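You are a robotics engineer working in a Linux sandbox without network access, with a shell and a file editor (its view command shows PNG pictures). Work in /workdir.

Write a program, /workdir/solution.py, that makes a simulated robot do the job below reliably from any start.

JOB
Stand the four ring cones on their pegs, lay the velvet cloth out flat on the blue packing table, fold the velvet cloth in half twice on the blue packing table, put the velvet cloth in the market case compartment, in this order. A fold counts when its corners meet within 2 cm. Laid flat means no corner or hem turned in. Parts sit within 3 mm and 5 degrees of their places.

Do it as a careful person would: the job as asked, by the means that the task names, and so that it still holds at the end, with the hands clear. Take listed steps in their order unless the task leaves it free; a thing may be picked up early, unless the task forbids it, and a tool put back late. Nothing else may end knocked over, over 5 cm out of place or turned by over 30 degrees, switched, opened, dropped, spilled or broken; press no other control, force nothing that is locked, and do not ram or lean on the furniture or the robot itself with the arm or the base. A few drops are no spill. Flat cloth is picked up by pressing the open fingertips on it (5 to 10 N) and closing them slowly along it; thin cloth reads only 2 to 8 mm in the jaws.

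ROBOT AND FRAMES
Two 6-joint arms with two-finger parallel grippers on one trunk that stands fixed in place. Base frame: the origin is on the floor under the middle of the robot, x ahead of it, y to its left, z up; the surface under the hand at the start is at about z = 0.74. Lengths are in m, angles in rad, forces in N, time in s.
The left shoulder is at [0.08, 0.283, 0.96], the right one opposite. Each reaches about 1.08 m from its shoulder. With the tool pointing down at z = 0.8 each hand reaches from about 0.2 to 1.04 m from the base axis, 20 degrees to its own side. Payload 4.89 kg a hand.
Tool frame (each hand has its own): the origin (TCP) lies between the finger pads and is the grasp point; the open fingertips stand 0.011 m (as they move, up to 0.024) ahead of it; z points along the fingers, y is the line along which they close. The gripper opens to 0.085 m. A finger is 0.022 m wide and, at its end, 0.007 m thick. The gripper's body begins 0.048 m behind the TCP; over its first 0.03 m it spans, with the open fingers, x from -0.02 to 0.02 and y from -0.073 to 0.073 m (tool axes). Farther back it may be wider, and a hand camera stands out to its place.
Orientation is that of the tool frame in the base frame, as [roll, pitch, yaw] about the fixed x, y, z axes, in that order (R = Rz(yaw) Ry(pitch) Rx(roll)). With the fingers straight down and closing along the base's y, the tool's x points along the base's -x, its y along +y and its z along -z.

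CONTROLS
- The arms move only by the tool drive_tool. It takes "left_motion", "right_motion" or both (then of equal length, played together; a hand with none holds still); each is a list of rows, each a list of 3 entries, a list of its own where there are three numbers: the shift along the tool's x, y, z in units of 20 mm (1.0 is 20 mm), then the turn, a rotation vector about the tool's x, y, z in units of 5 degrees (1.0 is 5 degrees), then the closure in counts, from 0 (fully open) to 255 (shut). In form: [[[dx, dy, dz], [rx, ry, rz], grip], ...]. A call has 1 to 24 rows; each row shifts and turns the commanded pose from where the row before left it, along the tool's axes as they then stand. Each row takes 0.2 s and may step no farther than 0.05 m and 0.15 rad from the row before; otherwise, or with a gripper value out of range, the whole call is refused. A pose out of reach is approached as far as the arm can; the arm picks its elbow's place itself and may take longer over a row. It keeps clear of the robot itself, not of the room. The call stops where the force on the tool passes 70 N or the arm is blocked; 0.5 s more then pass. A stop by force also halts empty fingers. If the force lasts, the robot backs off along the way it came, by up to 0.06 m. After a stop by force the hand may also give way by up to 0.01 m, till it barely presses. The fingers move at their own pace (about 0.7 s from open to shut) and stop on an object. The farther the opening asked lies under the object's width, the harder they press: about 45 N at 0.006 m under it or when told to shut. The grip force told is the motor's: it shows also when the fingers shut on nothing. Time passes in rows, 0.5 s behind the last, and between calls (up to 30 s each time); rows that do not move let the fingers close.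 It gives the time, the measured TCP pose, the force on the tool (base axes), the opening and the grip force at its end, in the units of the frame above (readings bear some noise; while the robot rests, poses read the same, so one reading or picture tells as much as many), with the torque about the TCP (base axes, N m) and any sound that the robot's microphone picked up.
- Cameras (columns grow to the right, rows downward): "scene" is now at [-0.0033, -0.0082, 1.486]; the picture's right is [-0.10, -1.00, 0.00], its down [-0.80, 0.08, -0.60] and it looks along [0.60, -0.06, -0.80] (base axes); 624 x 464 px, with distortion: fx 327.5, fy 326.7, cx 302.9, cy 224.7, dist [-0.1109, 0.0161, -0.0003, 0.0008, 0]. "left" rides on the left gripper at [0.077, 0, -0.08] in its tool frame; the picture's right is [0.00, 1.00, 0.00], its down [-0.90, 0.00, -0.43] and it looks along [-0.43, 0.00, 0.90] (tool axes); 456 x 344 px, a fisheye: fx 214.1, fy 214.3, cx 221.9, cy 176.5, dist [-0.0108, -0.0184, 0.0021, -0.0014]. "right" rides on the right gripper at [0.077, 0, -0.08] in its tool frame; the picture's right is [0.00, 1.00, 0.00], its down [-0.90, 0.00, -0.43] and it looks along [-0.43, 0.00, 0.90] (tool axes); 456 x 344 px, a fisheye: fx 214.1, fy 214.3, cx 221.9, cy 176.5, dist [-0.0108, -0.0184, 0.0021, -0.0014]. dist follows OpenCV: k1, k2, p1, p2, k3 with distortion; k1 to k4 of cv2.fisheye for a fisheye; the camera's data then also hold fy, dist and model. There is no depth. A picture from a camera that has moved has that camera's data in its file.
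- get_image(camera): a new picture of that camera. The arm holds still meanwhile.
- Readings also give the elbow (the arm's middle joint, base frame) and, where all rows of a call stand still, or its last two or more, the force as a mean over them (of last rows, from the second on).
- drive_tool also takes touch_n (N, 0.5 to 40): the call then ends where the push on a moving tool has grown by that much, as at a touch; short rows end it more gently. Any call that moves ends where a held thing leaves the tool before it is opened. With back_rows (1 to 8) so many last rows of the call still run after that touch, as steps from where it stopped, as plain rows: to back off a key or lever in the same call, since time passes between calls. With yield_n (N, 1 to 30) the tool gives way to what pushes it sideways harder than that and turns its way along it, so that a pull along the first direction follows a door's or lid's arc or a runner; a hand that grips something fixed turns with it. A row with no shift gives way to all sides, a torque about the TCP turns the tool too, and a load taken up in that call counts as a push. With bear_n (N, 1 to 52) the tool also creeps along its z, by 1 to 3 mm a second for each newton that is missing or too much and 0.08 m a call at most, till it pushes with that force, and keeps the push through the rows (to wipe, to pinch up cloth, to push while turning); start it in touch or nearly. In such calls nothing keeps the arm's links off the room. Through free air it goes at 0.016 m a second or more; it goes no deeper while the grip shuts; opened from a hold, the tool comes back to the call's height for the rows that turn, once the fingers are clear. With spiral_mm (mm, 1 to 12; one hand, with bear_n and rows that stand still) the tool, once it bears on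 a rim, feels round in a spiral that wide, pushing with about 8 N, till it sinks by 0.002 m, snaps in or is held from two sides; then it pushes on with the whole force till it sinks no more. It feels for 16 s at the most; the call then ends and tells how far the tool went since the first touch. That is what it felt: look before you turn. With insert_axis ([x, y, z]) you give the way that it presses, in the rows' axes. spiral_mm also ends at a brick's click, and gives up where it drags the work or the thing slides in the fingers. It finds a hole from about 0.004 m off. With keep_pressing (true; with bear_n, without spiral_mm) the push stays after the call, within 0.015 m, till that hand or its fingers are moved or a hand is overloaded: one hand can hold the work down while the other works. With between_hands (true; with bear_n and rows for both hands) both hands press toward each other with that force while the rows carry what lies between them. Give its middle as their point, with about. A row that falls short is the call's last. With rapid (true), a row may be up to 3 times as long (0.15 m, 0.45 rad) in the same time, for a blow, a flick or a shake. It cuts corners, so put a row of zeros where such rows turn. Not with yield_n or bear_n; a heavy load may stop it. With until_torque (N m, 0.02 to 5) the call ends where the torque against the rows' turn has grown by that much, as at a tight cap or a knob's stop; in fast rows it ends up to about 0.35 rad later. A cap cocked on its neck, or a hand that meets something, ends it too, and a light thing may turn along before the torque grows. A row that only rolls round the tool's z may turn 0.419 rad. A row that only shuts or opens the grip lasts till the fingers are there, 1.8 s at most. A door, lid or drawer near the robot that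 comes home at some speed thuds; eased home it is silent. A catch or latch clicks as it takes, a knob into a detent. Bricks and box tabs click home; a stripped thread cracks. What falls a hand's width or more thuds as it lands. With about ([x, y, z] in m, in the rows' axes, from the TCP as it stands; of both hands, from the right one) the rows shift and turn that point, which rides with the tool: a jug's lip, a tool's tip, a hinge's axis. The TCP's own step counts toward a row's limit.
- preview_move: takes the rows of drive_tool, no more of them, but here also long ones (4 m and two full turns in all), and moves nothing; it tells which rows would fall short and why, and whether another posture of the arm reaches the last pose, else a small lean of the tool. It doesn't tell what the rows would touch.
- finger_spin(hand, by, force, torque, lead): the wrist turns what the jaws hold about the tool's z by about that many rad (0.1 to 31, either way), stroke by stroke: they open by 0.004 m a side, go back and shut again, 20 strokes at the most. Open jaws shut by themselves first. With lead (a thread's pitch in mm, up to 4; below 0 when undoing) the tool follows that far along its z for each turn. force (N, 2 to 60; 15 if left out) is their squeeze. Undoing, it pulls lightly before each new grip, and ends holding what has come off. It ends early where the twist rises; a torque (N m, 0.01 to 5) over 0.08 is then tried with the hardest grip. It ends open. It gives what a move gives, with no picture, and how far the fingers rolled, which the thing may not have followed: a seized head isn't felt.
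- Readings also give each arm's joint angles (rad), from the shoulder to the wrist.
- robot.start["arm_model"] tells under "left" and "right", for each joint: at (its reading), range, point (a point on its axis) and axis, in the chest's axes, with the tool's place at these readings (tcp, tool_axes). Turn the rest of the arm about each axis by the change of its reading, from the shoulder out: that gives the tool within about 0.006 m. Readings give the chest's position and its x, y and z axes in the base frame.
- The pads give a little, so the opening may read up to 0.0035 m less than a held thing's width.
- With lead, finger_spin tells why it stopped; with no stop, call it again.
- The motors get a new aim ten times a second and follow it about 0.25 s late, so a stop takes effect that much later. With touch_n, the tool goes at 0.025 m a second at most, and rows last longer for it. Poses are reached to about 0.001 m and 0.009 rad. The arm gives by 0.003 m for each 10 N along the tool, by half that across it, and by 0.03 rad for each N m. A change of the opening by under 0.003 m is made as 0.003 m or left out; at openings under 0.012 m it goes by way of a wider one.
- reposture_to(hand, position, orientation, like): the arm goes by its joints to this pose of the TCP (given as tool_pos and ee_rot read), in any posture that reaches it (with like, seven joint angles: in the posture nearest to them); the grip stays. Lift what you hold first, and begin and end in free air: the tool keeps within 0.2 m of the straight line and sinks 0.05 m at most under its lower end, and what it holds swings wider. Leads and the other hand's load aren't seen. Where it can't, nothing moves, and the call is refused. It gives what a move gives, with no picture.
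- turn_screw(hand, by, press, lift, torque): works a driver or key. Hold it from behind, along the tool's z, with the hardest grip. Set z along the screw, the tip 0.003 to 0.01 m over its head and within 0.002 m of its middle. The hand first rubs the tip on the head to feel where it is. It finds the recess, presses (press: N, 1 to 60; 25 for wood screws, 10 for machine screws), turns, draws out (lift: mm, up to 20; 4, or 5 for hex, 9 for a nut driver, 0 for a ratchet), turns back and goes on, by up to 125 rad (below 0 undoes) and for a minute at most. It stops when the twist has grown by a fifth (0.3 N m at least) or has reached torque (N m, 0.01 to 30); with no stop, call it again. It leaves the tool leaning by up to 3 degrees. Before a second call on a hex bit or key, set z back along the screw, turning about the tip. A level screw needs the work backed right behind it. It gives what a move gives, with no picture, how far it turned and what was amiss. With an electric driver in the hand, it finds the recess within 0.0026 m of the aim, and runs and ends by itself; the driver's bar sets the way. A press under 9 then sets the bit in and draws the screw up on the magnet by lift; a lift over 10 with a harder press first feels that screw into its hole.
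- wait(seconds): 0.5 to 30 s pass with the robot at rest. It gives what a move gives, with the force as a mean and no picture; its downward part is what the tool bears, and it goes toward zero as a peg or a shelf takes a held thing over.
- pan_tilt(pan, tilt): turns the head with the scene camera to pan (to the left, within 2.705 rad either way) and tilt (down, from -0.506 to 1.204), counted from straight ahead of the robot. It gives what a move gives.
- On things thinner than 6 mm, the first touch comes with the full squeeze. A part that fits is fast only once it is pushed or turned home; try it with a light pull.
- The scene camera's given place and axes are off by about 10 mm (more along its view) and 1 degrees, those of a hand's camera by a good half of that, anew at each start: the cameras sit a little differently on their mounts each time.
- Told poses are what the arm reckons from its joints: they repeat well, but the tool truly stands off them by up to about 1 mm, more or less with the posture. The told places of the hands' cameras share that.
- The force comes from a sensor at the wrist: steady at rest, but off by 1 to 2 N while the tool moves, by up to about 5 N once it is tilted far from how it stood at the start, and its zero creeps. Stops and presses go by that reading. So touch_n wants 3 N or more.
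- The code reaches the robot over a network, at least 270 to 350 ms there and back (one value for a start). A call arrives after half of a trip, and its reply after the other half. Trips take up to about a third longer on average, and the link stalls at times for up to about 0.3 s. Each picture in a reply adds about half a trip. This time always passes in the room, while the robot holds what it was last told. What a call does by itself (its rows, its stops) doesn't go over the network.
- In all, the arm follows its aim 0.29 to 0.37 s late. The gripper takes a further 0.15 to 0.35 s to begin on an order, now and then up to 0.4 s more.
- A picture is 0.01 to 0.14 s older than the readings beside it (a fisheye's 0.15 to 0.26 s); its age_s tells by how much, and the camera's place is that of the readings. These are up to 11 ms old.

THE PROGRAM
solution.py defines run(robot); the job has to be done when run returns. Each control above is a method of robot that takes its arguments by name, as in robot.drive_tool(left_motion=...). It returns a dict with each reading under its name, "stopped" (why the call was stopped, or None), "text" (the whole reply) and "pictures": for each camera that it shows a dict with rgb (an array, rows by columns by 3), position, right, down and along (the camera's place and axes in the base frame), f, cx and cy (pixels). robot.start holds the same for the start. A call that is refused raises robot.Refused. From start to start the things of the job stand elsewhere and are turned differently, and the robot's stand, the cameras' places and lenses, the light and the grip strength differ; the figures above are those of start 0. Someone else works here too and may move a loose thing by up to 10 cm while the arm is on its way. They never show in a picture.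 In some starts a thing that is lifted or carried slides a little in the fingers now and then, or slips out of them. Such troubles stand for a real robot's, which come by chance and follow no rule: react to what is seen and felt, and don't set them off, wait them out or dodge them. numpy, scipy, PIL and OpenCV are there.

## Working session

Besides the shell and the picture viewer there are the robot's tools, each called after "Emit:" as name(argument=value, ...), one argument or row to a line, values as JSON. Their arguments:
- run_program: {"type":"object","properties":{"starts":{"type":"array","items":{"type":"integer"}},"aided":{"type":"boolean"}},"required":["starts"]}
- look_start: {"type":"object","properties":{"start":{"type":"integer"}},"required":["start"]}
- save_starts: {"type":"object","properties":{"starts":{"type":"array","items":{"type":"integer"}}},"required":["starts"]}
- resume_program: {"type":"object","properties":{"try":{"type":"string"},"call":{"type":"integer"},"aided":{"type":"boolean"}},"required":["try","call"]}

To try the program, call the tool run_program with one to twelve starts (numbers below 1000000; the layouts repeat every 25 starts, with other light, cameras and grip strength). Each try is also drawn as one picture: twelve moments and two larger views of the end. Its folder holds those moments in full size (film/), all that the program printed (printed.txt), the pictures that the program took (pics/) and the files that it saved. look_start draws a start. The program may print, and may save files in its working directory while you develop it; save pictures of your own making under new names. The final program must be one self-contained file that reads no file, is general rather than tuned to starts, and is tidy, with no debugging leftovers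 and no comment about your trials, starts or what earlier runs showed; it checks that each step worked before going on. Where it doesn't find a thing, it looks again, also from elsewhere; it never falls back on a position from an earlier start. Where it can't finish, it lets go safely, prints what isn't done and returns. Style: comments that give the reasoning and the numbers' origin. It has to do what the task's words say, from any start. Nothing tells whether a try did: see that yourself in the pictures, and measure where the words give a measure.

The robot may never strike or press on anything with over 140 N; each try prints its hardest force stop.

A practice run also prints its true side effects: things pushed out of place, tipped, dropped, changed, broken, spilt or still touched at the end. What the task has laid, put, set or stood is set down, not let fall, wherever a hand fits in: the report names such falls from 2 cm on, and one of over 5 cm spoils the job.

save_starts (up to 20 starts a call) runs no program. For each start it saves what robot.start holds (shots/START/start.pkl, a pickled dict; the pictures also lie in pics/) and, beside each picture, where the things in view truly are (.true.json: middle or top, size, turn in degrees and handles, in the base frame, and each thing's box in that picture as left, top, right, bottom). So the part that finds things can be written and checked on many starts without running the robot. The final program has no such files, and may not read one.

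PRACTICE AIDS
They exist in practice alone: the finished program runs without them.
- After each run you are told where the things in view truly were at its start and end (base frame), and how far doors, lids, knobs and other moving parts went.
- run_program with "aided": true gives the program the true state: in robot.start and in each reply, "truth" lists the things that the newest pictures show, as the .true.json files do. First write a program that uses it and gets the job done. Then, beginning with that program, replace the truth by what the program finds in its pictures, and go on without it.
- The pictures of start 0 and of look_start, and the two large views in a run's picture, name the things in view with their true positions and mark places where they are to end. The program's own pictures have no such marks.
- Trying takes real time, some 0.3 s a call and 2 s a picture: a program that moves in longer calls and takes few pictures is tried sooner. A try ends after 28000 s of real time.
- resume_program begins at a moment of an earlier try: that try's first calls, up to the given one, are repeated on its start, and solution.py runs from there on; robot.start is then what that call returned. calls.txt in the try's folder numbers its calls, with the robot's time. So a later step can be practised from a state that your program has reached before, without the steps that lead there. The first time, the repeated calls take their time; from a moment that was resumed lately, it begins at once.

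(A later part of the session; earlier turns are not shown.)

```bash
cd /workdir; sed -n 520,610p src/d_cloth.py; cat src/z_run.py; cat dev/harness.py; cat dev/build.sh dev/sum.sh dev/s.sh dev/f2.sh
```

```text
            raise Mishap("the jaws missed a layer at the edge")
        self.misses = 0

    def second_fold(self, cloth):
        """Turn the folded cloth so that one end juts out, and carry that end over to the other. The
        first fold leaves its upper layer a little short at the end that is far from the robot. That
        end is the one to lift, since its upper layer then takes the shorter, inner way round."""
        arms = self.arms
        bite, (_, crease) = self.bring_to_edge(cloth, np.cross(self.open_side, UP), self.open_side, 0.021, 0.058)
        self.take_at_edge(bite, 2)
        self.folds = 2
        ahead = 0.011              # the cloth bends this far ahead of the fingertips
        radius = -crease - ahead

        def held(y, z, most):       # the hand leans back as far as it can reach, up to `most`
            for pitch in range(int(most), 0, -1):
                pose = drawn_back(self.edgewise(bite, 0, crease + y, self.LAYER + z, pitch), ahead)
                if reaches("left", pose):
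                    return pose
            raise Mishap("the fold is out of reach")

        # On the way up the end is kept slack and turned upright early; a taut one would pull the
        # lower half along. It comes down in a straight line, so that the upper half is drawn out
        # over the lower one. From a round arc its sides would land first, and too far in.
        up = [held((radius ** 1.35 - z ** 1.35) ** (1 / 1.35), z, min(90, 5 + 85 * z / 0.05))
              for z in np.r_[np.linspace(0.008, radius - 0.008, 12), radius - 0.003, radius]]
        bends = [(0.0, radius), (-0.03, radius - 0.013), (-radius - 0.006, 0.008)]
        over = [held(y, z, 90 + min(45, np.degrees(np.arctan2(-y, z))))
                for y, z in np.vstack([np.linspace(*bends[:2], 5)[1:], np.linspace(*bends[1:], 15)[1:]])]
        arms.move({"left": up}, step=0.02)
        arms.move({"left": over}, step=0.02)
        # As the hand leaves to the rear, its upper finger brushes the end down.
        arms.hold(["left"], 0.024, rows=2)
        y = crease - radius - 0.04
        arms.move({"left": [self.edgewise(bite, 0, y, 0.013, 95)]}, step=0.008)
        arms.move({"left": [self.edgewise(bite, 0, y, 0.08, 90)]}, step=0.02)
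        self.expect(self.EDGE_X, crease - CLOTH_SIDE / 4)

    def stow(self, cloth):
        """Take the folded cloth by its open side, near the four corners, and lay it into the
        compartment the same way up. The second fold then keeps the unheld side from flopping."""
        bench, arms = self.bench, self.arms
        bite, (aside, middle) = self.bring_to_edge(cloth, self.open_side, np.cross(UP, self.open_side), 0.024, 0.042)
        bench.find_case_again()
        self.take_at_edge(bite, 4)
        radius = 0.067 - middle    # from the fingertips to where the far edge rolls
        obstacles = bench.obstacles(bench.seated_cones())

        def arc(frame, x, y, z, degrees):
            """The jaws stay as level as the case's wall allows. Tilted ones would shift the layers
            against each other, by the angle times the layers' distance."""
            angle = np.radians(degrees)
            for pitch in range(5, 90):
                pose = self.edgewise(frame, x, y + radius * np.cos(angle), z + radius * np.sin(angle), pitch, 0.02)
                if frame is bite or clearance(pose, obstacles) > 0.003:
                    break
            return pose._replace(width=None)

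        # From 0.18 m the far edge hangs 25 mm above the case's walls. The cloth goes a little toward
        # the divider, to leave room for the fingers that pull the case.
        x = COMPARTMENT_X + 0.008 - aside
        arms.move({"left": [arc(bite, 0, -radius, 0.005, degrees) for degrees in range(5, 91, 5)]
                   + [arc(bite, 0, -radius, 0.06, 90)]}, step=0.015)
        arms.move({"left": [arc(bench.case, x, -0.083, z, 90) for z in (0.06, 0.01)]}, step=0.02)
        # The far edge lands first and is drawn along by 15 mm, which keeps the layers taut.
        arms.move({"left": [arc(bench.case, x, -0.083 + 0.015 * (90 - degrees) / 70, 0.01, degrees)
                            for degrees in range(85, 9, -5)]}, step=0.012)
        arms.hold(["left"], 0.02, rows=2)
        here = arms.pose("left")
        arms.move({"left": [drawn_back(here, 0.03), raised(drawn_back(here, 0.04), 0.05)]}, step=0.01)
        bench.find_case_again()
        self.expect(*self.table.local(bench.case.point(COMPARTMENT_X, 0.0)))

    def tidy(self):
        """Slide the board and the case back to where they were. Returns whether either moved."""
        bench = self.bench
        board = self.board_home and bench.find_board()
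        moved = bool(board) and np.linalg.norm(self.board_home.origin - board.origin) > 0.01
        if moved:
            bench.slide_board(board, self.board_home.origin - board.origin)
        moved = bench.slide_case(self.case_home) or moved
        self.expect(*self.table.local(bench.case.point(COMPARTMENT_X, 0.0)))
        return moved


def run(robot):
    bench, cloth = Bench(robot), None
    try:
        bench.set_up()
        ConeWork(bench).run()
        cloth = ClothWork(bench)
        cloth.run()
        ConeWork(bench).run()       # the cones have ridden along with the case: check them once more
        print("The cones are on their pegs, and the cloth lies folded twice in the compartment.")
    except (Unfinished, Mishap) as trouble:
        steps = ["cones on their pegs", "cloth laid flat", "cloth folded twice", "cloth in the compartment"]
        done = 0 if cloth is None else 1 + min(cloth.folds, 2)
        print(f"Stopped, because {trouble}. Not done or not confirmed:", "; ".join(steps[done:]))
    bench.free_hands()

# ---- dev harness
import pickle, time, builtins
np.set_printoptions(precision=4, suppress=True, linewidth=200)
class Spy:
    def __init__(s, robot): s.r=robot; s.start=robot.start; s.last=robot.start; s.Refused=robot.Refused; s.n=0; s.calls=0; s.T={}; s.note(robot.start)
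    def note(s, r):
        T={}
        for t in r.get('truth') or []: T.setdefault(t['name'],[]).append(t)
        s.T.update(T)
    def get_image(s, **kw):
        r=s.r.get_image(**kw); s.calls+=1; s.note(r)
        pickle.dump((r['pictures'][kw['camera']],{k:v for k,v in r.items() if k!='pictures'},{k:v for k,v in s.last.items() if k!='pictures'},BENCH[0].mount if BENCH else None),open('p%02d.pkl'%s.n,'wb')); s.n+=1
        return r
    def drive_tool(s, **kw):
        if s.last['t']-s.start['t']>LIMIT: raise SystemError('dev time cap')
        s.last=r=s.r.drive_tool(**kw); s.calls+=1; s.note(r)
        extra=[l for l in r['text'].split('\n') if not l.startswith(('t:','left_','right_','chest','head','left joints','right joints'))]
        log('call',s.calls,'t',r['t'],{k:v for k,v in kw.items() if 'motion' not in k},*[(r[h+'_tool_pos'],r[h+'_opening'],r[h+'_finger_force'],r[h+'_ft_force']) for h in HANDS if h+'_motion' in kw],' | '.join(extra)[:300])
        if 'touch_n' in kw and 'right_motion' in kw: log('## spread',round(np.linalg.norm(np.array(r['left_tool_pos'])-r['right_tool_pos']),3),bool(r['stopped']),'call',s.calls)
        o=_own()[0]
        if o is not None and BENCH and BENCH[0].table: log('    own',s.calls,np.round(np.c_[BENCH[0].table.local(o),o[:,2]-TOP]*1000).astype(int).tolist(),'hands',[np.round(np.r_[BENCH[0].table.local(np.array(r[h+'_tool_pos'])),r[h+'_tool_pos'][2]-TOP]*1000).astype(int).tolist() for h in HANDS])
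        return r
    def __getattr__(s,k): return getattr(s.r,k)
LIMIT=1100; BENCH=[]; SPY=[]; LOG=open('log.txt','w')
def log(*a): builtins.print(*a,file=LOG,flush=True)
def print(*a): log('##',*a); builtins.print(*[str(x)[:110] for x in a])
def wrap_after(cls,name,fn):
    old=getattr(cls,name)
    def new(self,*a,**k):
        r=old(self,*a,**k)
        try: fn(self,r,*a)
        except Exception as e: log('hook',name,repr(e))
        return r
    setattr(cls,name,new)
wrap_after(Bench,'__init__',lambda s,r,*a:BENCH.append(s))
def _case(b,r,*a):
    t=SPY[0].T.get('market case'); log('## case',b.case.values(),'table',b.table.values(),'mount',b.mount,'pic',SPY[0].n)
    if t: log('## case err',(b.case.origin[:2]-t[0]['centre'][:2])*1000,round(np.degrees(wrap(b.case.heading-np.pi))-t[0]['yaw'],1))
wrap_after(Bench,'calibrate',_case); wrap_after(Bench,'find_case_again',_case)
def _cerr(c):
    t=SPY[0].T.get('ring cone')
    if not t: return np.round(c.foot,3).tolist(),np.round(c.axis,2).tolist()
    m=c.foot+0.04*c.axis; q=min(t,key=lambda x:np.linalg.norm(m-x['centre'])); return np.round((m-q['centre'])*1000,1).tolist(),round(np.degrees(np.arccos(c.axis[2]))),q['tilt']
wrap_after(ConeWork,'survey',lambda s,r:log('## survey',len(r[0]),[_cerr(c) for c in r[2]],'pic',SPY[0].n))
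wrap_after(ConeWork,'take',lambda s,r,g,*a:log('## take',g.across,'w',round(g.pose.width,3),'o',s.arms.opening('left'),'lean',round(np.degrees(np.arccos(-g.pose.R[2,2]))),'z',round(g.pose.p[2]-TOP,3),'call',SPY[0].calls))
wrap_after(ConeWork,'look_closely',lambda s,r,*a:log('## close',_cerr(r),'pic',SPY[0].n))
wrap_after(ConeWork,'stand_up',lambda s,r,*a:log('## stood up; call',SPY[0].calls))
wrap_after(ConeWork,"roll_clear",lambda s,r,*a:r and log("## rolled; call",SPY[0].calls))
wrap_after(Bench,'case_is_in_place',lambda s,r,*a:r or log('## CASE NOT IN PLACE pic',SPY[0].n-1))
wrap_after(ConeWork,'seat',lambda s,r,g,*a:log('## seat',r,np.round((s.arms.pose('left').p-g.p)*1000,1),'call',SPY[0].calls))
def _own():
    t=SPY[0].T.get('velvet cloth')
    return (np.array(t[0]['own_corners']),t[0]) if t else (None,None)
def _cl(tag):
    def f(s,r,*a):
        o,t=_own(); extra=''
        if tag=='find':
            q=r.hems(s.table.y); extra='quad %s sides %s miss %.3f area %.4f pic %d'%(np.round(s.table.local(q)*1000).astype(int).tolist(),np.round(np.linalg.norm(np.roll(q,-1,0)-q,axis=1)*1000).astype(int).tolist(),r.shortfalls()[2].max(),r.area,SPY[0].n-1)+' box %s'%np.round(np.sort(cv2.minAreaRect(r.points[:,:2].astype(np.float32)*1000)[1])).tolist()
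        if o is None: return log('##',tag,'call',SPY[0].calls,extra)
        q=np.round(np.c_[s.table.local(o),o[:,2]-TOP]*1000).astype(int)
        if tag in ('pinch','take_at_edge'): extra=' '.join('o%.1f g%.0f'%(s.arms.opening(h)*1000,s.arms.now[h+'_finger_force']) for h in HANDS)
        D=np.linalg.norm(o[:,None]-o[None],axis=2)*1000; H=np.linalg.norm((o[:,None]-o[None])[...,:2],axis=2)*1000
        if tag=='first_fold': extra='GAPS %s'%(np.round(np.sort(D[np.triu_indices(4,1)])[:2]).tolist())
        if tag=='find' and D.max()<80: extra+=' GAP3d %.0f level %.0f'%(D.max(),H.max())
        if tag in ('second_fold','stow','tidy'): extra='GAP3d %.0f level %.0f'%(D.max(),H.max())
        log('##',tag,'call',SPY[0].calls,'own',q.tolist(),'open',t['lies_open'],'top',t['top_z'],extra)
    return f
for n in ('find','pinch','drape','draw_on','smooth','trail','shift','first_fold','second_fold','stow','drag','bring_to_edge','take_at_edge','tidy'): wrap_after(ClothWork,n,_cl(n))
wrap_after(ClothWork,'reach_of_cloth',lambda s,r:log('## reach',np.round(r*1000)))
wrap_after(ClothWork,'bring_to_edge',lambda s,r,*a:log('## middle',np.round(r[1]*1000,1)))
wrap_after(ClothWork,'rated_corners',lambda s,r,*a:log('## corners',[(np.round(s.table.local(c.point)*1000).astype(int).tolist(),round(np.degrees(c.angle)),round(d,2)) for d,c in r]))
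wrap_after(ClothWork,'corner_pinch',lambda s,r,h,*a:log('## pinch pose',h,r and (s.table.local(r.p),np.degrees(attitude(h,r)))))
wrap_after(Bench,'find_board',lambda s,r:log('## board',r and (s.table.local(r.origin),np.degrees(r.heading)),[(s.table.local(np.array(t['centre'])),t['yaw']+180) for t in SPY[0].T.get('grey cone board',[])],'pic',SPY[0].n-1))
wrap_after(ConeWork,'run',lambda s,r:log('## CONES DONE call',SPY[0].calls,'t',s.arms.now['t']))
def restore(robot,table,case,mount):
    b=Bench(robot); b.table=Table(*table); b.case=Frame(*case); b.mount=np.array(mount); w=ClothWork(b)
    for h in HANDS:
        if robot.start[h+'_finger_force']>5: b.arms.width[h]=SHUT
    return b,b.arms,w
def own(tag=''):
    o,t=_own(); tb=BENCH[0].table; q=np.c_[tb.local(o),o[:,2]-TOP]; A=BENCH[0].arms
    log('##',tag,'call',SPY[0].calls,'own',np.round(q*1000).astype(int).tolist(),'top',t['top_z'],'hands',[np.round(np.r_[tb.local(A.pose(h).p),A.pose(h).p[2]-TOP,A.opening(h)]*1000,1).tolist() for h in HANDS],'pic',SPY[0].n); return o
def snap(*cams):
    for c in cams: SPY[0].get_image(camera=c)
STARTX= [[0.5, 0.3483], [0.5201, 0.4208], [0.6326, 0.3267], [0.5537, 0.418], [0.6131, 0.3561], [0.6057, 0.3905], [0.5781, 0.4381], [0.5116, 0.3038], [0.5292, 0.3723], [0.508, 0.3763], [0.66, 0.3613], [0.6521, 0.4642], [0.6572, 0.3939], [0.58, 0.3157], [0.5697, 0.4232], [0.552, 0.3899], [0.5781, 0.4671], [0.6484, 0.4307], [0.648, 0.4691], [0.6171, 0.4536], [0.5106, 0.3756], [0.5577, 0.3889], [0.4906, 0.2711], [0.62, 0.3717], [0.522, 0.4187]]
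def layout(robot): return int(np.argmin(np.abs(np.array(STARTX)-robot.start['left_tool_pos'][:2]).sum(1)))
_run=run
def run(robot):
    import traceback
    SPY.append(Spy(robot)); t0=time.time()
    try: (globals().get('dev_run') or _run)(SPY[0])
    except Exception as e: log('## CRASH',traceback.format_exc()); builtins.print('CRASH',repr(e)[:80])
    finally: log('## real',round(time.time()-t0),'t',SPY[0].last['t'])
#!/bin/bash
# build.sh [extra files]: dev build with harness; build.sh final: clean build
cd /workdir
if [ "$1" = final ]; then cat src/*.py > solution.py; else cat src/*.py dev/harness.py "$@" > solution.py; fi
python3 -m py_compile solution.py && echo built
#!/bin/bash
cd /workdir; for d in runs/$1_start*; do echo "${d##*start}: $(grep -E '^## (first_fold|second_fold|stow|take_at|cloth, try|cones, try|Stopped|CRASH|real)' $d/log.txt | sed -E 's/^## take_at_edge.* (o[0-9.]+ g[0-9]+) o.*/\1/; s/^## (...)[a-z_]* call ([0-9]+).*top ([0-9.]+) /\1@\2 /; s/GAP3d //; s/level /l/; s/GAPS //; s/\.0//g; s/## c(loth|ones), trying again:/!/; s/## //' | cut -c1-48 | tr '\n' '|')"; done
#!/bin/bash
/workdir/dev/r.sh $1 ${2:-230} | grep -v '^case' | sed -E 's/quad \[\[[-0-9,]*\],\[[-0-9,]*\],\[[-0-9,]*\],\[[-0-9,]*\]\] //; s/np.float64//g; s/sides \[[0-9,]*\] //'
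#!/bin/bash
cd /workdir; dev/s.sh $1 150 | sed -n '/^take_at/,$p' | cut -c1-140
python3 - $1 <<'P'
import sys; sys.path.insert(0,'dev')
from o import *
d=glob.glob('runs/%s*'%sys.argv[1])[0]; fs=sorted(glob.glob(d+'/p*.pkl'))
ims=[cv2.resize((255*(pickle.load(open(f,'rb'))[0]['rgb'][100:230,190:340,::-1][::-1]/255.)**0.7).astype(np.uint8),None,fx=2,fy=2,interpolation=cv2.INTER_CUBIC) for f in fs[-4:-1]]
ims.append(ortho(load(fs[-1]),(0.38,0.64),(-0.31,-0.08),TOP+0.008,0.0009)); sheet(ims,4)
P
```

```bash
cd /workdir; cat src/a_core.py src/c_job.py
```

```text
"""Ring cones onto their pegs; velvet cloth laid flat, folded twice and put into the case.

The left hand's camera does nearly all the looking. It is first calibrated on the case, whose size is
known, and every place used afterwards is measured in its pictures. Lengths are in m, angles in
rad, forces in N.
"""
import itertools
from collections import namedtuple
from contextlib import suppress

import cv2
import numpy as np
from scipy.ndimage import gaussian_filter1d, map_coordinates
from scipy.optimize import least_squares, minimize
from scipy.spatial.transform import Rotation

# ---------------------------------------------------------------- the robot (from its data sheet)
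HANDS = ("left", "right")
ARM_BASE = {"left": np.array([0.06, 0.42, 0.96]), "right": np.array([0.06, -0.42, 0.96])}
SIDE_OFFSET, WRIST_OFFSET, TOOL_LENGTH = 0.134, 0.100, 0.242   # link lengths in arm_model
MAX_STRETCH = 0.806          # upper arm and forearm are 0.817 long; the elbow may not straighten
MAX_ROLL = np.radians(165)   # the last joint ends at 175 degrees
OPEN, SHUT = 0.085, 0.0
TIP_OPEN, TIP_SHUT = 0.011, 0.024      # fingertips ahead of the TCP
FINGER_HALF_WIDTH = 0.011
CAMERA_AT = np.array([0.077, 0.0, -0.08])
CAMERA_PITCH = 0.445         # the hand camera looks this far off the fingers' direction

# ---------------------------------------------------------------- the things (measured sizes)
TOP = 0.74                   # table top
RIM = 0.010                  # white edging round its blue field
CASE_LENGTH, CASE_WIDTH, CASE_HEIGHT, WALL = 0.28, 0.22, 0.032, 0.006
DIVIDER_X, COMPARTMENT_X = 0.059, -0.039     # from the case's middle, toward the pegs
PEG_X, PEG_PITCH, PEG_HEIGHT = 0.098, 0.052, 0.016
BOARD_LENGTH, BOARD_WIDTH, BOARD_HEIGHT = 0.25, 0.056, 0.006
CONE_RADIUS, CONE_HEIGHT = 0.015, 0.080
CONE_PROFILE = np.array([[0.000, 0.0145], [0.032, 0.0150], [0.034, 0.0120], [0.046, 0.0110],
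                         [0.048, 0.0085], [0.080, 0.0045]])   # height, radius
CLOTH_SIDE = 0.295

UP = np.array([0.0, 0.0, 1.0])
Pose = namedtuple("Pose", "p R width", defaults=[None])   # width None: the jaws stay as they are


class Mishap(Exception):
    """A move went wrong in a way that a new look and a new attempt can mend."""


class Slip(Mishap):
    """The robot reports that a held thing has left the fingers."""


class Unfinished(Exception):
    """The job can't be carried further."""


def unit(v):
    return np.asarray(v, float) / np.linalg.norm(v)


def level(heading):
    return np.array([np.cos(heading), np.sin(heading), 0.0])


def heading_of(v):
    return np.arctan2(v[1], v[0])


def wrap(angle):
    return (angle + np.pi) % (2 * np.pi) - np.pi


def at_height(p, z):
    return np.array([p[0], p[1], z])


def turn(rotation_vector):
    return Rotation.from_rotvec(rotation_vector).as_matrix()


def down(yaw, lean=0.0, toward=None):
    """Fingers down, closing across the heading `yaw`, with the camera behind them on that heading.
    The fingertips swing out by `lean` toward the heading `toward` (left out: toward `yaw`)."""
    swing = np.cross(level(yaw if toward is None else toward), UP) * lean
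    return turn(swing) @ turn(UP * yaw) @ np.diag([-1.0, 1.0, -1.0])


def azimuth(hand, pose):
    """Heading of the arm's plane, which passes beside the wrist by the side offset."""
    wrist = pose.p - TOOL_LENGTH * pose.R[:, 2] - ARM_BASE[hand]
    skew = np.arcsin(min(1.0, SIDE_OFFSET / np.hypot(wrist[0], wrist[1])))
    return heading_of(wrist) + (skew if hand == "left" else -skew)


def reaches(hand, pose):
    """Whether the elbow and the last joint allow this pose."""
    z = pose.R[:, 2]
    normal = np.cross(UP, level(azimuth(hand, pose)))
    link = unit(np.cross(z, normal))
    inward = -normal if hand == "left" else normal
    span = pose.p - TOOL_LENGTH * z - WRIST_OFFSET * link - SIDE_OFFSET * inward - ARM_BASE[hand]
    return np.linalg.norm(span) < MAX_STRETCH and -link @ pose.R[:, 0] > np.cos(MAX_ROLL)


def leaning(hand, p, yaw, width=None):
    """The pose at p that is as upright as the arm's reach allows."""
    outward = heading_of(p - ARM_BASE[hand])
    for lean in np.arange(0.0, 1.0, 0.02):
        pose = Pose(p, down(yaw, lean, outward), width)
        if reaches(hand, pose):
            return pose
    raise Mishap("a place is out of reach")


def attitude(hand, pose):
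    """Tilt (a level rotation vector) and yaw of a pose. The yaw is counted round the arm's own
    plane, so that blending two attitudes never turns the wrist through its end stop."""
    z = pose.R[:, 2]
    axis = np.cross(-UP, z)
    tilt = axis / max(np.linalg.norm(axis), 1e-9) * np.arctan2(np.linalg.norm(axis), -z[2])
    yaw = heading_of(-(turn(-tilt) @ pose.R)[:, 0])
    plane = azimuth(hand, pose)
    return np.array([tilt[0], tilt[1], plane + wrap(yaw - plane)])


def raised(pose, by):
    return pose._replace(p=pose.p + UP * by)


def fingertips_at(spot, R, width):
    """The pose that brings the lowest edge of the shut fingertips to `spot`."""
    edge = -np.clip(5 * R[2, 0], -1, 1) * FINGER_HALF_WIDTH * R[:, 0]
    return Pose(spot - TIP_SHUT * R[:, 2] - edge, R, width)


def tip_length(width):
    """The fingertips swing on an arc: most of their advance comes early in the closing."""
    return TIP_SHUT - (TIP_SHUT - TIP_OPEN) * (width / OPEN) ** 3


def hand_boxes(width):
    """The hand as boxes (middle, half sizes) in the tool frame, fingers first."""
    tip, boxes = tip_length(width), []
    for side in (1, -1):
        boxes.append(([0, side * (width / 2 + 0.005), tip - 0.02], [FINGER_HALF_WIDTH, 0.005, 0.02]))
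    for side in (1, -1):
        boxes.append(([0, side * (width / 2 + 0.014), tip - 0.05], [0.017, 0.014, 0.014]))
    boxes += [([0, 0, -0.075], [0.02, 0.052 + width / 4, 0.027]),      # knuckles
              ([-0.012, 0, -0.15], [0.052, 0.04, 0.06]),               # body with its plug
              ([0, 0, -0.25], [0.055, 0.055, 0.06]),                   # wrist
              (CAMERA_AT + [0.007, 0, -0.014], [0.021, 0.021, 0.021])]
    return np.array(boxes)


BOX_CORNERS = np.array([[x, y, z] for x in (-1, 1) for y in (-1, 1) for z in (-1, 1)])


def box_distance(beyond):
    """Distance from a box, below zero inside it, of points that lie `beyond` its faces."""
    return np.linalg.norm(np.maximum(beyond, 0.0), axis=-1) + np.minimum(beyond.max(-1), 0.0)


def clearance(pose, obstacles):
    """Least gap between the hand and balls (x, y, z, radius), or, fingers apart, the table.
    The room between the fingers counts as hand, since they would close on what is there."""
    boxes = hand_boxes(pose.width)
    corners = boxes[2:, None, 0] + boxes[2:, None, 1] * BOX_CORNERS
    lowest = pose.p[2] + (corners @ pose.R[2]).min()
    boxes[0, 1, 1] += boxes[0, 0, 1]
    boxes[0, 0, 1] = 0.0
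    local = (obstacles[:, :3] - pose.p) @ pose.R
    gaps = box_distance(np.abs(local[None] - boxes[:, None, 0]) - boxes[:, None, 1]) - obstacles[:, 3]
    return min(gaps.min(), lowest - TOP)


def hand_balls(pose):
    """A hand as an obstacle to the other one."""
    boxes = hand_boxes(pose.width)
    return np.c_[pose.p + boxes[:, 0] @ pose.R.T, boxes[:, 1].max(1)]


class Arms:
    """Turns poses in the base frame into the rows of drive_tool and keeps the last readings."""
    MAX_ROWS, MAX_TURN = 24, 0.14

    def __init__(self, robot):
        self.robot, self.now = robot, robot.start
        self.width = {hand: min(OPEN, self.opening(hand)) for hand in HANDS}

    def pose(self, hand):
        R = Rotation.from_euler("xyz", self.now[hand + "_ee_rot"]).as_matrix()
        return Pose(np.array(self.now[hand + "_tool_pos"]), R)

    def opening(self, hand):
        return self.now[hand + "_opening"]

    def force(self, hand):
        return np.array(self.now[hand + "_ft_force"])

    def move(self, ways, step=0.045, rows=1, **options):
        """Lead each hand through its list of poses; two hands pass theirs at the same time.
        Each leg takes at least `rows` rows. Returns why a call stopped, if it ended by feel."""
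        state = {hand: self.pose(hand)._replace(width=self.width[hand]) for hand in ways}
        plan = {hand: [] for hand in ways}
        for goals in zip(*ways.values()):
            legs = {}
            for hand, goal in zip(ways, goals):
                if goal.width is None:
                    goal = goal._replace(width=state[hand].width)
                legs[hand] = (state[hand], goal, attitude(hand, state[hand]), attitude(hand, goal))
                state[hand] = goal
            count = max(max(np.linalg.norm(b.p - a.p) / step, np.linalg.norm(tb - ta) / self.MAX_TURN)
                        for a, b, ta, tb in legs.values())
            count = max(rows, int(np.ceil(count)))
            for hand, (a, b, ta, tb) in legs.items():
                R = a.R
                for share in np.arange(1, count + 1) / count:
                    t = ta + (tb - ta) * share
                    after = turn([t[0], t[1], 0.0]) @ down(t[2])
                    plan[hand].append((R.T @ (b.p - a.p) / count, Rotation.from_matrix(R.T @ after).as_rotvec(),
                                       a.width + (b.width - a.width) * share))
                    R = after
        return self.play(plan, **options)

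    def hold(self, hands, width=None, rows=1, **options):
        """Rows that stand still while the jaws go to `width` at an even pace."""
        plan = {}
        for hand in hands:
            start = self.width[hand]
            widths = np.linspace(start, start if width is None else width, rows + 1)[1:]
            plan[hand] = [(np.zeros(3), np.zeros(3), w) for w in widths]
        return self.play(plan, **options)

    def play(self, plan, **options):
        by_feel = "touch_n" in options or "spiral_mm" in options
        for first in range(0, len(next(iter(plan.values()))), self.MAX_ROWS):
            motions = {}
            for hand, rows in plan.items():
                rows = rows[first:first + self.MAX_ROWS]
                motions[hand + "_motion"] = [[(shift / 0.02).tolist(), (np.degrees(spin) / 5).tolist(),
                                              float(np.clip(255 * (1 - width / OPEN), 0, 255))]
                                             for shift, spin, width in rows]
                self.width[hand] = rows[-1][2]
            try:
                self.now = self.robot.drive_tool(**motions, **options)
            except self.robot.Refused as refusal:
                raise Mishap(str(refusal)) from refusal
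            stopped = self.now["stopped"]
            if stopped and "left the tool" in stopped:
                raise Slip("something slipped from the fingers")
            if stopped and by_feel and "its limit" not in stopped:
                return stopped
            if stopped:
                raise Mishap(stopped)
            if "out of reach" in self.now["text"]:      # a row that falls short ends its call
                raise Mishap("a pose was out of reach")
        return None

    def lift(self, hands, by, **options):
        """Draw empty hands up. What they have slid along may be reported as lost on the way."""
        ways = {hand: [raised(self.pose(hand), by)] for hand in hands}
        for _ in range(3):
            with suppress(Slip):
                return self.move(ways, **options)


# ---------------------------------------------------------------- the job
class Bench:
    """What is known of the table and the case, and the moves that all steps share."""
    TRAVEL_Z = 0.95          # fingertips 0.1 above the cones' tips
    # Out of the other arm's way, near the arm's own column and well off the wall.
    PARKED = {"left": Pose(np.array([0.5, 0.4, 1.05]), down(0.0), OPEN),
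              "right": Pose(np.array([0.28, -0.27, 1.05]), down(np.pi / 4), OPEN)}

    def __init__(self, robot):
        self.robot, self.arms = robot, Arms(robot)
        self.mount = np.zeros(6)
        self.table = self.case = None

    def travel(self, **goals):
        """Bring hands to their poses; all but a small step goes over what stands on the table."""
        here = {hand: self.arms.pose(hand) for hand in goals}
        ways = {hand: [goal] for hand, goal in goals.items()}
        if any(np.linalg.norm((goal.p - here[hand].p)[:2]) > 0.03 or goal.R[:, 0] @ here[hand].R[:, 0] < 0.9
               for hand, goal in goals.items()):
            for poses in (goals, here):
                if any(pose.p[2] < self.TRAVEL_Z for pose in poses.values()):
                    ways = {hand: [self.overhead(hand, poses[hand])] + way for hand, way in ways.items()}
        self.arms.move(ways, step=0.05)

    def overhead(self, hand, pose):
        """The pose at travelling height, drawn toward the shoulder as far as reach demands."""
        inward = unit(at_height(ARM_BASE[hand] - pose.p, 0))
        for back in np.arange(0, 0.2, 0.01):
            above = pose._replace(p=at_height(pose.p + back * inward, max(pose.p[2], self.TRAVEL_Z)))
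            if reaches(hand, above):
                break
        return above

    def park(self, hand):
        self.travel(**{hand: self.PARKED[hand]})

    def picture(self, hand="left"):
        pose = self.arms.pose(hand)._replace(width=self.arms.opening(hand))
        return View(self.robot.get_image(camera=hand)["pictures"][hand], pose, self.mount * (hand == "left"))

    def look(self, eye, yaw, pitch=0.0, width=OPEN):
        """A picture from `eye`, straight down or pitched toward `yaw`. The hand hides what lies
        more than some 15 degrees toward `yaw`, so the eye belongs on that side of a thing."""
        inward = unit(at_height(ARM_BASE["left"] - eye, 0))
        for back in np.arange(0, 0.4, 0.01):
            for twist in (0.0, -0.2, -0.4):
                R = down(yaw + twist, pitch - CAMERA_PITCH)
                pose = Pose(eye + back * inward - R @ CAMERA_AT, R, width)
                if reaches("left", pose):
                    self.travel(left=pose)
                    return self.picture()
        raise Mishap("no place to look from")

    def look_from_front(self, x, y, height, width=OPEN):
        return self.look(self.table.point(x, y, TOP + height), self.table.heading + np.pi / 2, width=width)

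    def set_up(self):
        """Find the table and the case, and learn how the camera really sits on the hand."""
        self.park("right")
        # From 0.45 m up the fisheye takes in about 1.2 m of the room ahead of the robot.
        for x, y, yaw in ((0.55, 0.2, 2.3), (0.6, 0.1, -0.5), (0.45, 0.4, 1.5), (0.5, -0.05, 0.5)):
            view = self.look(np.array([x, y, TOP + 0.45]), yaw)
            self.table = find_table(view)
            case = self.table and find_case(view, self.table)
            if case and self.calibrate(view, case):
                return
        raise Unfinished("the table and the case weren't found")

    def calibrate(self, overview, case):
        """Views from opposite sides, near and far, upright and pitched tell a shift of the camera
        from a turn of it, and both from the case's own place."""
        views = [overview]
        for side, offset, height, pitch in ((np.pi / 2, 0.07, 0.25, 0.0), (0.0, -0.05, 0.22, CAMERA_PITCH),
                                            (-np.pi / 2, -0.03, 0.2, CAMERA_PITCH), (-np.pi / 2, 0.07, 0.3, 0.0)):
            yaw = case.heading + side
            views.append(self.look(case.point(0, 0, TOP + height) + offset * level(yaw), yaw, pitch))
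        case, mount = fit_case(views, case, np.zeros(6))
        if case is None:
            return False
        self.case, self.mount = case, mount
        self.table = fit_table(views, self.table)
        return self.table is not None

    def find_case_again(self, width=OPEN):
        """Measure the case anew, since it is loose; returns the picture."""
        x = self.table.local(self.case.origin)[0]
        for shift, height in ((0.03, 0.3), (0.0, 0.42), (-0.15, 0.42), (0.15, 0.42)):
            view = self.look_from_front(x + shift, -0.03, height, width)
            case = find_case(view, self.table, self.case.heading)
            case = case and fit_case([view], case)[0]
            if case:
                self.case = case
                return view
        raise Unfinished("the case wasn't found again")

    def case_is_in_place(self):
        """Whether a picture from where the hand is shows the case's walls where they were."""
        case = fit_case([self.picture()], self.case, agreeing=15)[0]
        return case is not None and np.linalg.norm(peg_places(case) - peg_places(self.case), axis=1).max() < 0.005

    def in_case(self, point):
        return bool(np.all(np.abs(self.case.local(point)) < np.array([CASE_LENGTH, CASE_WIDTH]) / 2))

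    def seated_cones(self):
        return [Cone(peg, UP) for peg in peg_places(self.case)]

    def near_wall(self):
        """How far along the table the case begins."""
        return self.table.local(self.case.point(-CASE_LENGTH / 2, np.array([-1, 1]) * CASE_WIDTH / 2))[:, 0].min()

    def slide_case(self, goal):
        """Slide the case along the table till it begins at `goal`. Both open fingertips bear on its
        end wall, from outside or from inside, and so keep it from turning. Returns whether it moved."""
        for slides in range(4):
            self.find_case_again()
            shift = goal - self.near_wall()
            if abs(shift) < 0.008:
                return slides > 0
            way = np.sign(shift) * self.table.x
            face = -CASE_LENGTH / 2 + (-FINGER_HALF_WIDTH if shift > 0 else WALL + FINGER_HALF_WIDTH)
            touch = self.case.point(face, 0, TOP + 0.02 + TIP_OPEN)
            start, end = (Pose(touch + way * along, down(self.case.heading), OPEN) for along in (-0.007, abs(shift)))
            self.travel(left=raised(start, 0.045))
            if self.arms.move({"left": [start]}, step=0.01, touch_n=6) is None:
                self.arms.move({"left": [end]}, step=0.012)
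                self.arms.move({"left": [end._replace(p=end.p - 0.01 * way)]})
                self.case = Frame(*(self.case.origin + abs(shift) * way)[:2], self.case.heading)
        raise Mishap("the case didn't slide to its place")

    def find_board(self):
        for x, y in ((0.4, -0.22), (0.25, -0.2), (0.55, -0.25)):
            board = find_board(self.look_from_front(x, y, 0.33), self.table)
            if board:
                return board
        return None

    def slide_board(self, board, shift):
        """Take the board's near end by its edges and slide it; returns where it is then."""
        width = BOARD_WIDTH + 0.016
        grip = Pose(board.point(0.03 - BOARD_LENGTH / 2, 0, TOP + 0.001 + tip_length(BOARD_WIDTH)),
                    down(board.heading), width)
        self.travel(left=raised(grip, 0.03))
        if self.arms.move({"left": [grip]}, step=0.01, touch_n=5):
            raise Mishap("the fingers met something beside the board")
        self.arms.hold(["left"], SHUT)
        if abs(self.arms.opening("left") - BOARD_WIDTH) > 0.006:
            raise Mishap("the jaws didn't close on the board")
        self.arms.move({"left": [Pose(grip.p + shift, grip.R)]}, step=0.015)
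        self.arms.hold(["left"], width)
        return Frame(*(board.origin + shift)[:2], board.heading)

    def obstacles(self, cones=()):
        """The case's walls and pegs, the given cones and the room's wall, as balls (x, y, z, radius)."""
        long, short = np.linspace(-0.137, 0.137, 56), np.linspace(-0.107, 0.107, 44)
        z = TOP + CASE_HEIGHT - WALL / 2
        walls = ([self.case.point(long, np.full(56, y), z) for y in (short[0], short[-1])]
                 + [self.case.point(np.full(44, x), short, z) for x in (long[0], DIVIDER_X, long[-1])])
        balls = [np.c_[points, np.full(len(points), WALL / 2)] for points in walls]
        balls.append(np.c_[peg_places(self.case) + (PEG_HEIGHT - 0.005) * UP, np.full(4, 0.005)])
        heights = np.linspace(0.008, CONE_HEIGHT - 0.004, 10)
        for cone in cones:
            balls.append(np.c_[cone.foot + heights[:, None] * cone.axis, np.interp(heights, *CONE_PROFILE.T) + 0.001])
        x, z = np.meshgrid(np.arange(0, 1.0, 0.04), TOP + np.arange(0, 0.4, 0.04))
        balls.append(np.c_[self.table.point(x.ravel(), -Table.DEPTH - 0.1, z.ravel()), np.full(x.size, 0.09)])
        return np.vstack(balls)

    def off_the_wall(self, hand, pose):
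        """The right arm's forearm and elbow run 0.19 m outside its wrist, along the room's wall."""
        wrist = pose.p - TOOL_LENGTH * pose.R[:, 2]
        return hand == "left" or self.table.local(wrist)[1] > 0.19 - Table.DEPTH - RIM

    def free_hands(self):
        """After a mishap: open both hands where they are and draw them up."""
        def draw_up():
            self.arms.move({hand: [self.overhead(hand, self.arms.pose(hand))] for hand in HANDS})

        def let_go():
            self.arms.play({hand: [(np.zeros(3), np.zeros(3), max(0.046, min(OPEN, self.arms.opening(hand) + 0.012)))]
                            for hand in HANDS})

        for action in (let_go, draw_up, lambda: self.park("right")):
            for _ in range(3):      # a loss from the fingers stops the next call as well
                try:
                    action()
                    break
                except Mishap:
                    continue
```

```bash
cd /workdir; cat src/cc_cones.py
```

```text
# `pose` is where the open hand goes; `held` is the same with the cone midway between the jaws.
Grip = namedtuple("Grip", "pose held across")


def worth(room):
    """More than 12 mm of room is of no use; less than the pictures' 3 mm of error is a risk."""
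    return 0.3 * min(room, 0.012) + 3 * min(room - 0.003, 0.0)


def drawn_back(pose, by):
    return pose._replace(p=pose.p - by * pose.R[:, 2])


class ConeWork:
    """Step one: the four cones onto the pegs."""
    # Where on a cone the pads may begin, and its width there; then the gaps between the open jaws
    # and the cone. The last number of each is its cost, in the units of worth().
    ZONES = ((0.012, 0.030, 0.0), (0.0355, 0.024, 0.004), (0.050, 0.0166, 0.006))
    GAPS = ((0.008, 0.008, 0.0), (0.004, 0.004, 0.002), (0.001, 0.008, 0.005), (0.008, 0.001, 0.005),
            (-0.002, 0.011, 0.011), (0.011, -0.002, 0.011))     # a finger may edge the cone off a wall
    APPROACH = 0.08          # from this far back the fingertips are above all cones
    ATTEMPTS = 40
    SLIDE = 0.022            # a cone may slide 20 mm down in the jaws before their opening tells

    def __init__(self, bench):
        self.bench, self.arms = bench, bench.arms
        self.failed = []     # the poses of grips that came to nothing

    def run(self):
        for attempt in range(self.ATTEMPTS):
            try:
                filled, empty, loose = self.survey()
                if not empty:
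                    return
                # Clear the case first, and leave fallen and awkward cones till there is more room round
                # them. Of the rest, the cone at the bay's end leaves the others out of its way.
                cone = max(loose, key=lambda cone: (-(self.failures(cone) // 3), self.bench.in_case(cone.foot),
                                                    cone.axis[2] == 1, cone.foot @ self.bench.case.x))
                others = filled + [other for other in loose if other is not cone]
                if cone.axis[2] < 1 or self.failures(cone):
                    cone = self.look_closely(cone, others, attempt)
                if cone.axis[2] == 1:
                    self.put_on_peg(cone, empty[0], others)
                elif not self.roll_clear(cone, others):
                    self.stand_up(cone, others)
            except Mishap as mishap:
                print("cones, trying again:", mishap)
                self.bench.free_hands()
        raise Unfinished("not all cones are on their pegs")

    def failures(self, cone):
        return sum(np.linalg.norm((pose.p - cone.foot - 0.03 * cone.axis)[:2]) < 0.04 for pose in self.failed)

    def survey(self):
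        """The cones that sit on pegs, the empty pegs, and the cones found elsewhere."""
        bench = self.bench
        views = [bench.find_case_again()]
        x = bench.table.local(bench.case.origin)[0]
        finder = ConeFinder(views, bench.table)
        pegs = peg_places(bench.case)
        seated = [finder.seated(peg) for peg in pegs]
        filled = [Cone(peg, UP) for peg, taken in zip(pegs, seated) if taken]
        empty = [peg for peg, taken in zip(pegs, seated) if not taken]
        if not empty:
            return filled, empty, []
        for places in ([(x, -0.3)], [(x - 0.25, -0.1), (x - 0.25, -0.3)], [(x + 0.3, -0.05), (x + 0.25, -0.25)],
                       [(x + 0.1, -0.1), (x - 0.1, -0.1)]):
            views += [bench.look_from_front(*place, 0.3) for place in places]
            finder = ConeFinder(views[-2:], bench.table)
            for cone in filled:
                finder.claim(cone)
            loose = finder.loose(len(empty))
            if loose:
                return filled, empty, loose
        raise Mishap("a cone wasn't found")

    def look_closely(self, cone, others, attempt):
        """A cone's attitude from three near views, other ones each time. Its height shows only
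        between views that lie on both sides of it."""
        middle, table = cone.foot + 0.02 * cone.axis, self.bench.table
        eyes = [table.local(middle + 0.02 * table.y + 0.045 * level(attempt + np.radians(angle))) for angle in (0, 120, 240)]
        finder = ConeFinder([self.bench.look_from_front(*eye, 0.22) for eye in eyes], table)
        for other in others:
            finder.claim(other)
        near = finder.fit(middle, np.radians(10), cone)
        if finder.support(near)[0] < 0.45:
            raise Mishap("a cone is no longer where it was")
        return near

    def attitudes(self, cone):
        """The hand's attitudes that close across the cone and lean by 42 degrees at most, with their
        costs. A fallen cone can be stood up at once if the hand comes from its tip's side, within 60
        degrees, with the camera on that side too."""
        upright = cone.axis[2] == 1
        side = unit(cone_circles(cone)[0, 0] - cone.foot)
        for roll, swing in itertools.product(range(0, 360, 10), range(-40, 41, 4) if upright else range(-174, 180, 12)):
            y = turn(cone.axis * np.radians(roll)) @ side
            z = turn(y * np.radians(swing)) @ -cone.axis
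            R = np.column_stack([np.cross(y, z), y, z])
            lean = np.arccos(np.clip(-z[2], -1, 1))
            cost = 0.001 * (1 + R[:, 0] @ self.bench.case.y) + (0.03 if upright else 0.003) * lean
            if lean < np.radians(42):
                yield cost + 0.007 * (not self.can_raise(cone, R)), R

    @staticmethod
    def can_raise(cone, R):
        return -R[:, 2] @ cone.axis > (0.49 if R[:, 0] @ cone.axis > 0 else 0.75)

    def obstacles(self, middle, others):
        """All that a hand on the cone at `middle` must avoid; a peg inside the cone isn't in its way."""
        balls = self.bench.obstacles(others)
        return balls[np.linalg.norm(balls[:, :3] - middle, axis=1) > CONE_RADIUS - 0.002]

    def best_grip(self, cone, others):
        obstacles = self.obstacles(cone.foot + 0.02 * cone.axis, others)
        floor = max(TOP, cone_circles(cone)[..., 2].min())
        options = [(cost + zone[2] + gaps[2], R, zone, gaps) for cost, R in self.attitudes(cone)
                   for zone in self.ZONES for gaps in self.GAPS]
        best, best_score = None, -np.inf
        for cost, R, (begin, across, _), (one, other, _) in sorted(options, key=lambda option: option[0]):
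            if worth(1.0) - cost < best_score:
                break
            # The fingertips pass the cone's axis by 12 mm, as far as the floor lets them.
            along = begin + 0.012 * abs(R[:, 2] @ cone.axis) + FINGER_HALF_WIDTH * abs(R[:, 0] @ cone.axis)
            tips, width = cone.foot + along * cone.axis + 0.012 * R[:, 2], across + one + other
            lowest = tips[2] - FINGER_HALF_WIDTH * abs(R[2, 0]) - (width / 2 + 0.007) * abs(R[2, 1])
            short = max(0.0, floor + 0.002 - lowest) / -R[2, 2]
            held = drawn_back(Pose(tips, R, width), TIP_SHUT + short)
            pose = held._replace(p=held.p + (one - other) / 2 * R[:, 1])
            if short > 0.009 or not reaches("left", raised(pose, 0.11)) or not reaches("left", pose):
                continue
            alike = sum(np.linalg.norm(pose.p - old.p) < 0.012 and abs(R[:, 1] @ old.R[:, 1]) > 0.9 for old in self.failed)
            room = min(clearance(drawn_back(pose, back), obstacles) for back in (0.0, 0.02, 0.045))
            score = worth(room) - cost - 0.5 * short - 0.012 * alike
            if score > best_score:
                best, best_score = Grip(pose, held, across), score
        if best is None:
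            raise Unfinished("a cone is out of reach")
        return best

    def best_place(self, cone, grip, middles, rise, others):
        """The hand's pose that brings the middle of the cone's thick part to one of `middles`, with
        its axis at the angle `rise` above the level."""
        obstacles = self.obstacles(middles[0], others)
        across = grip.held.R[:, 1]
        held = np.column_stack([cone.axis, across, np.cross(cone.axis, across)])
        options = []
        for middle, heading, side in itertools.product(middles, np.radians(np.arange(0, 360, 10)), (1, -1)):
            axis, y = np.cos(rise) * level(heading) + np.sin(rise) * UP, side * level(heading + np.pi / 2)
            Q = np.column_stack([axis, y, np.cross(axis, y)]) @ held.T
            pose = Pose(middle + Q @ (grip.held.p - cone.foot - 0.02 * cone.axis), Q @ grip.held.R, grip.across + 0.012)
            if pose.R[2, 2] < -0.4 and all(reaches("left", raised(pose, up)) for up in (0.0, 0.12)):
                turned = np.linalg.norm(attitude("left", pose) - attitude("left", grip.held))
                # Leaning across the arm's plane keeps the wrist's joints off the table.
                options.append((worth(clearance(pose, obstacles)) - 0.01 * pose.R[2, 2] - 0.0003 * turned
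                                - 0.003 * abs(pose.R[:, 2] @ level(azimuth("left", pose)))
                                - 0.002 * axis @ self.bench.case.x, pose))
        if not options:
            self.failed.append(grip.pose)
            raise Mishap("the cone can't be set down from this grip")
        return max(options, key=lambda option: option[0])[1]

    def take(self, grip):
        """Come down on a cone by feel, close, and make sure that it is in the jaws."""
        arms = self.arms
        arms.move({"left": [drawn_back(grip.pose, self.APPROACH - 0.01)]})
        touched = arms.move({"left": [grip.pose]}, step=0.01, touch_n=6)
        if np.linalg.norm(arms.pose("left").p - grip.pose.p) < 0.006:
            arms.move({"left": [drawn_back(arms.pose("left"), 0.002 if touched else 0.0)._replace(width=grip.across)]})
            arms.hold(["left"], SHUT)
            if abs(arms.opening("left") - grip.across) < (0.004 if grip.across > 0.025 else 0.008):
                return
            arms.hold(["left"], grip.pose.width)
        self.failed.append(grip.pose)
        arms.move({"left": [drawn_back(grip.pose, self.APPROACH)]}, step=0.02)
        raise Mishap("the jaws didn't get round a cone")

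    def put_down(self, place):
        """Lower by feel from above `place`, and let go slowly."""
        self.arms.move({"left": [raised(place, -0.008)._replace(width=None)]}, step=0.005, touch_n=3)
        self.arms.hold(["left"], place.width, rows=4)
        self.arms.move({"left": [drawn_back(self.arms.pose("left"), self.APPROACH)]}, step=0.02)

    @staticmethod
    def crowded(route, others, near):
        points = np.vstack([np.linspace(a, b, 30) for a, b in zip(route, route[1:])])
        return any(np.linalg.norm((points - other.foot)[:, :2], axis=1).min() < near for other in others)

    def put_on_peg(self, cone, peg, others):
        bench, arms = self.bench, self.arms
        grip = self.best_grip(cone, others)
        seat = self.best_place(cone, grip, [peg + 0.02 * UP], np.pi / 2, others)
        bench.travel(left=drawn_back(grip.pose, self.APPROACH))
        finder = ConeFinder([bench.picture()], bench.table)
        near = finder.upright(cone.foot)
        if np.linalg.norm(near.foot - cone.foot) > 0.01 or finder.support(near)[0] < 0.5:
            self.failed.append(grip.pose)
            raise Mishap("a cone is no longer where it was")
        grip = Grip(*(pose._replace(p=pose.p + near.foot - cone.foot) for pose in grip[:2]), grip.across)
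        self.take(grip)

        # Low over the case's walls, so that a cone that slips has only a short fall, and into the
        # bay from the compartment, clear of the cones that are there.
        before = seat._replace(p=seat.p - 0.065 * bench.case.x)
        over = BOARD_HEIGHT + CONE_HEIGHT if self.crowded([grip.pose.p, before.p, seat.p], others, 0.046) else CASE_HEIGHT

        def carry(*poses):
            slid = 0.014 * (arms.opening("left") < grip.across - 0.004)
            z = TOP + over + self.SLIDE + slid + grip.held.p[2] - cone.foot[2]
            arms.move({"left": [Pose(at_height(pose.p, z), pose.R) for pose in poses]}, step=0.03)
            return slid

        carry(grip.pose)
        carry(grip.pose, before)
        if bench.case_is_in_place():
            slid = carry(before, seat)
            if self.seat(seat, PEG_HEIGHT + self.SLIDE + slid):
                arms.hold(["left"], seat.width)
                arms.move({"left": [drawn_back(arms.pose("left"), self.APPROACH)]}, step=0.03)
                return
            carry(seat)
        carry(before, grip.pose)
        self.put_down(grip.pose)
        raise Mishap("a cone didn't find its peg")

    def seat(self, seat, above):
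        """Lower by feel, push gently so that the peg's point guides the cone, and only then feel
        round. A cone can only have slid down in the jaws, so at full depth it is on its peg."""
        arms = self.arms
        upward = seat.R.T @ UP

        def is_down():
            return arms.pose("left").p[2] < seat.p[2] + 0.006

        # The jaws centre the cone along their own line; across it the pictures' error remains.
        for aside in (0.0, 0.003, -0.003):
            goal = Pose(seat.p + aside * unit(at_height(seat.R[:, 0], 0)), seat.R)
            arms.move({"left": [Pose(at_height(p, seat.p[2] + above), seat.R) for p in (arms.pose("left").p, goal.p)]})
            arms.move({"left": [raised(goal, -0.003)]}, step=0.005, touch_n=4)
            if not is_down():
                arms.hold(["left"], rows=12, bear_n=6, insert_axis=(-upward).tolist())
            if is_down():
                return True
            felt = arms.hold(["left"], rows=3, bear_n=8, spiral_mm=4, insert_axis=(-upward).tolist())
            if is_down() or "sank" in (felt or ""):
                return True
        return False

    def roll_clear(self, cone, others):
        """Roll a lying cone away from what leaves no room for a finger beside it; returns whether it
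        did. It goes half as far as the fingertips on it, and so stays behind on their 22 mm of width."""
        middle, side = cone.foot + 0.016 * cone.axis, unit(np.cross(UP, cone.axis))
        balls = self.obstacles(middle, others)

        def room(shift):
            thick = middle + shift * side + np.array([[-0.012], [0.0], [0.012]]) * cone.axis
            return np.min(np.linalg.norm((thick[:, None] - balls[:, :3])[..., :2], axis=2) - balls[:, 3]) - CONE_RADIUS

        way = max((1, -1), key=lambda way: room(way * 0.01))
        if abs(cone.axis[2]) > 0.3 or room(0.0) > 0.012 or room(way * 0.01) < room(0.0) + 0.005:
            return False
        behind = np.clip(room(0.0), 0.0, 0.007)
        start = middle - behind * way * side + (CONE_RADIUS + TIP_SHUT) * UP
        options = [leaning("left", start, heading_of(side) + half_turn, SHUT) for half_turn in (0, np.pi)]
        pose = max(options, key=lambda pose: worth(clearance(raised(pose, 0.004), balls)) - 0.01 * pose.R[2, 2])
        self.bench.travel(left=raised(pose, 0.06))
        self.arms.move({"left": [raised(pose, -0.008)]}, step=0.008, touch_n=3)
        here = self.arms.pose("left")
        self.arms.hold(["left"], rows=4, bear_n=4)
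        self.arms.move({"left": [Pose(at_height(here.p + 2 * (0.009 + behind) * way * side, self.arms.pose("left").p[2]),
                                      here.R)]}, step=0.004, bear_n=4)
        self.arms.lift(["left"], 0.06, step=0.02)
        return True

    def stand_up(self, cone, others):
        """Bring a fallen cone into the empty compartment, whose walls keep it from rolling away.
        Stand it up there if the grip allows; else lay it down, to be taken anew."""
        bench, arms = self.bench, self.arms
        grip = self.best_grip(cone, others)
        # The last 8 degrees are left to the cone, which rights itself from 30.
        rise, height = (np.radians(82), 0.022) if self.can_raise(cone, grip.pose.R) else (0.0, CONE_RADIUS)
        spots = [bench.case.point(COMPARTMENT_X + x, y, TOP + WALL + height) for x in (-0.02, 0.02) for y in (0, -0.04, 0.04)]
        spots = [spot for spot in spots if not self.crowded([spot, spot], others, 0.06)] or spots
        place = self.best_place(cone, grip, spots, rise, others)
        bench.travel(left=drawn_back(grip.pose, self.APPROACH))
        self.take(grip)
        over = BOARD_HEIGHT + CONE_HEIGHT if self.crowded([grip.pose.p, place.p], others, 0.09) else CASE_HEIGHT
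        z = TOP + over + 0.07           # the cone's far end swings this far below the hand at most
        arms.move({"left": [Pose(at_height(pose.p, z), pose.R) for pose in (grip.pose, place)]
                   + [raised(place, self.SLIDE)._replace(width=None)]}, step=0.03)
        self.put_down(place)
```

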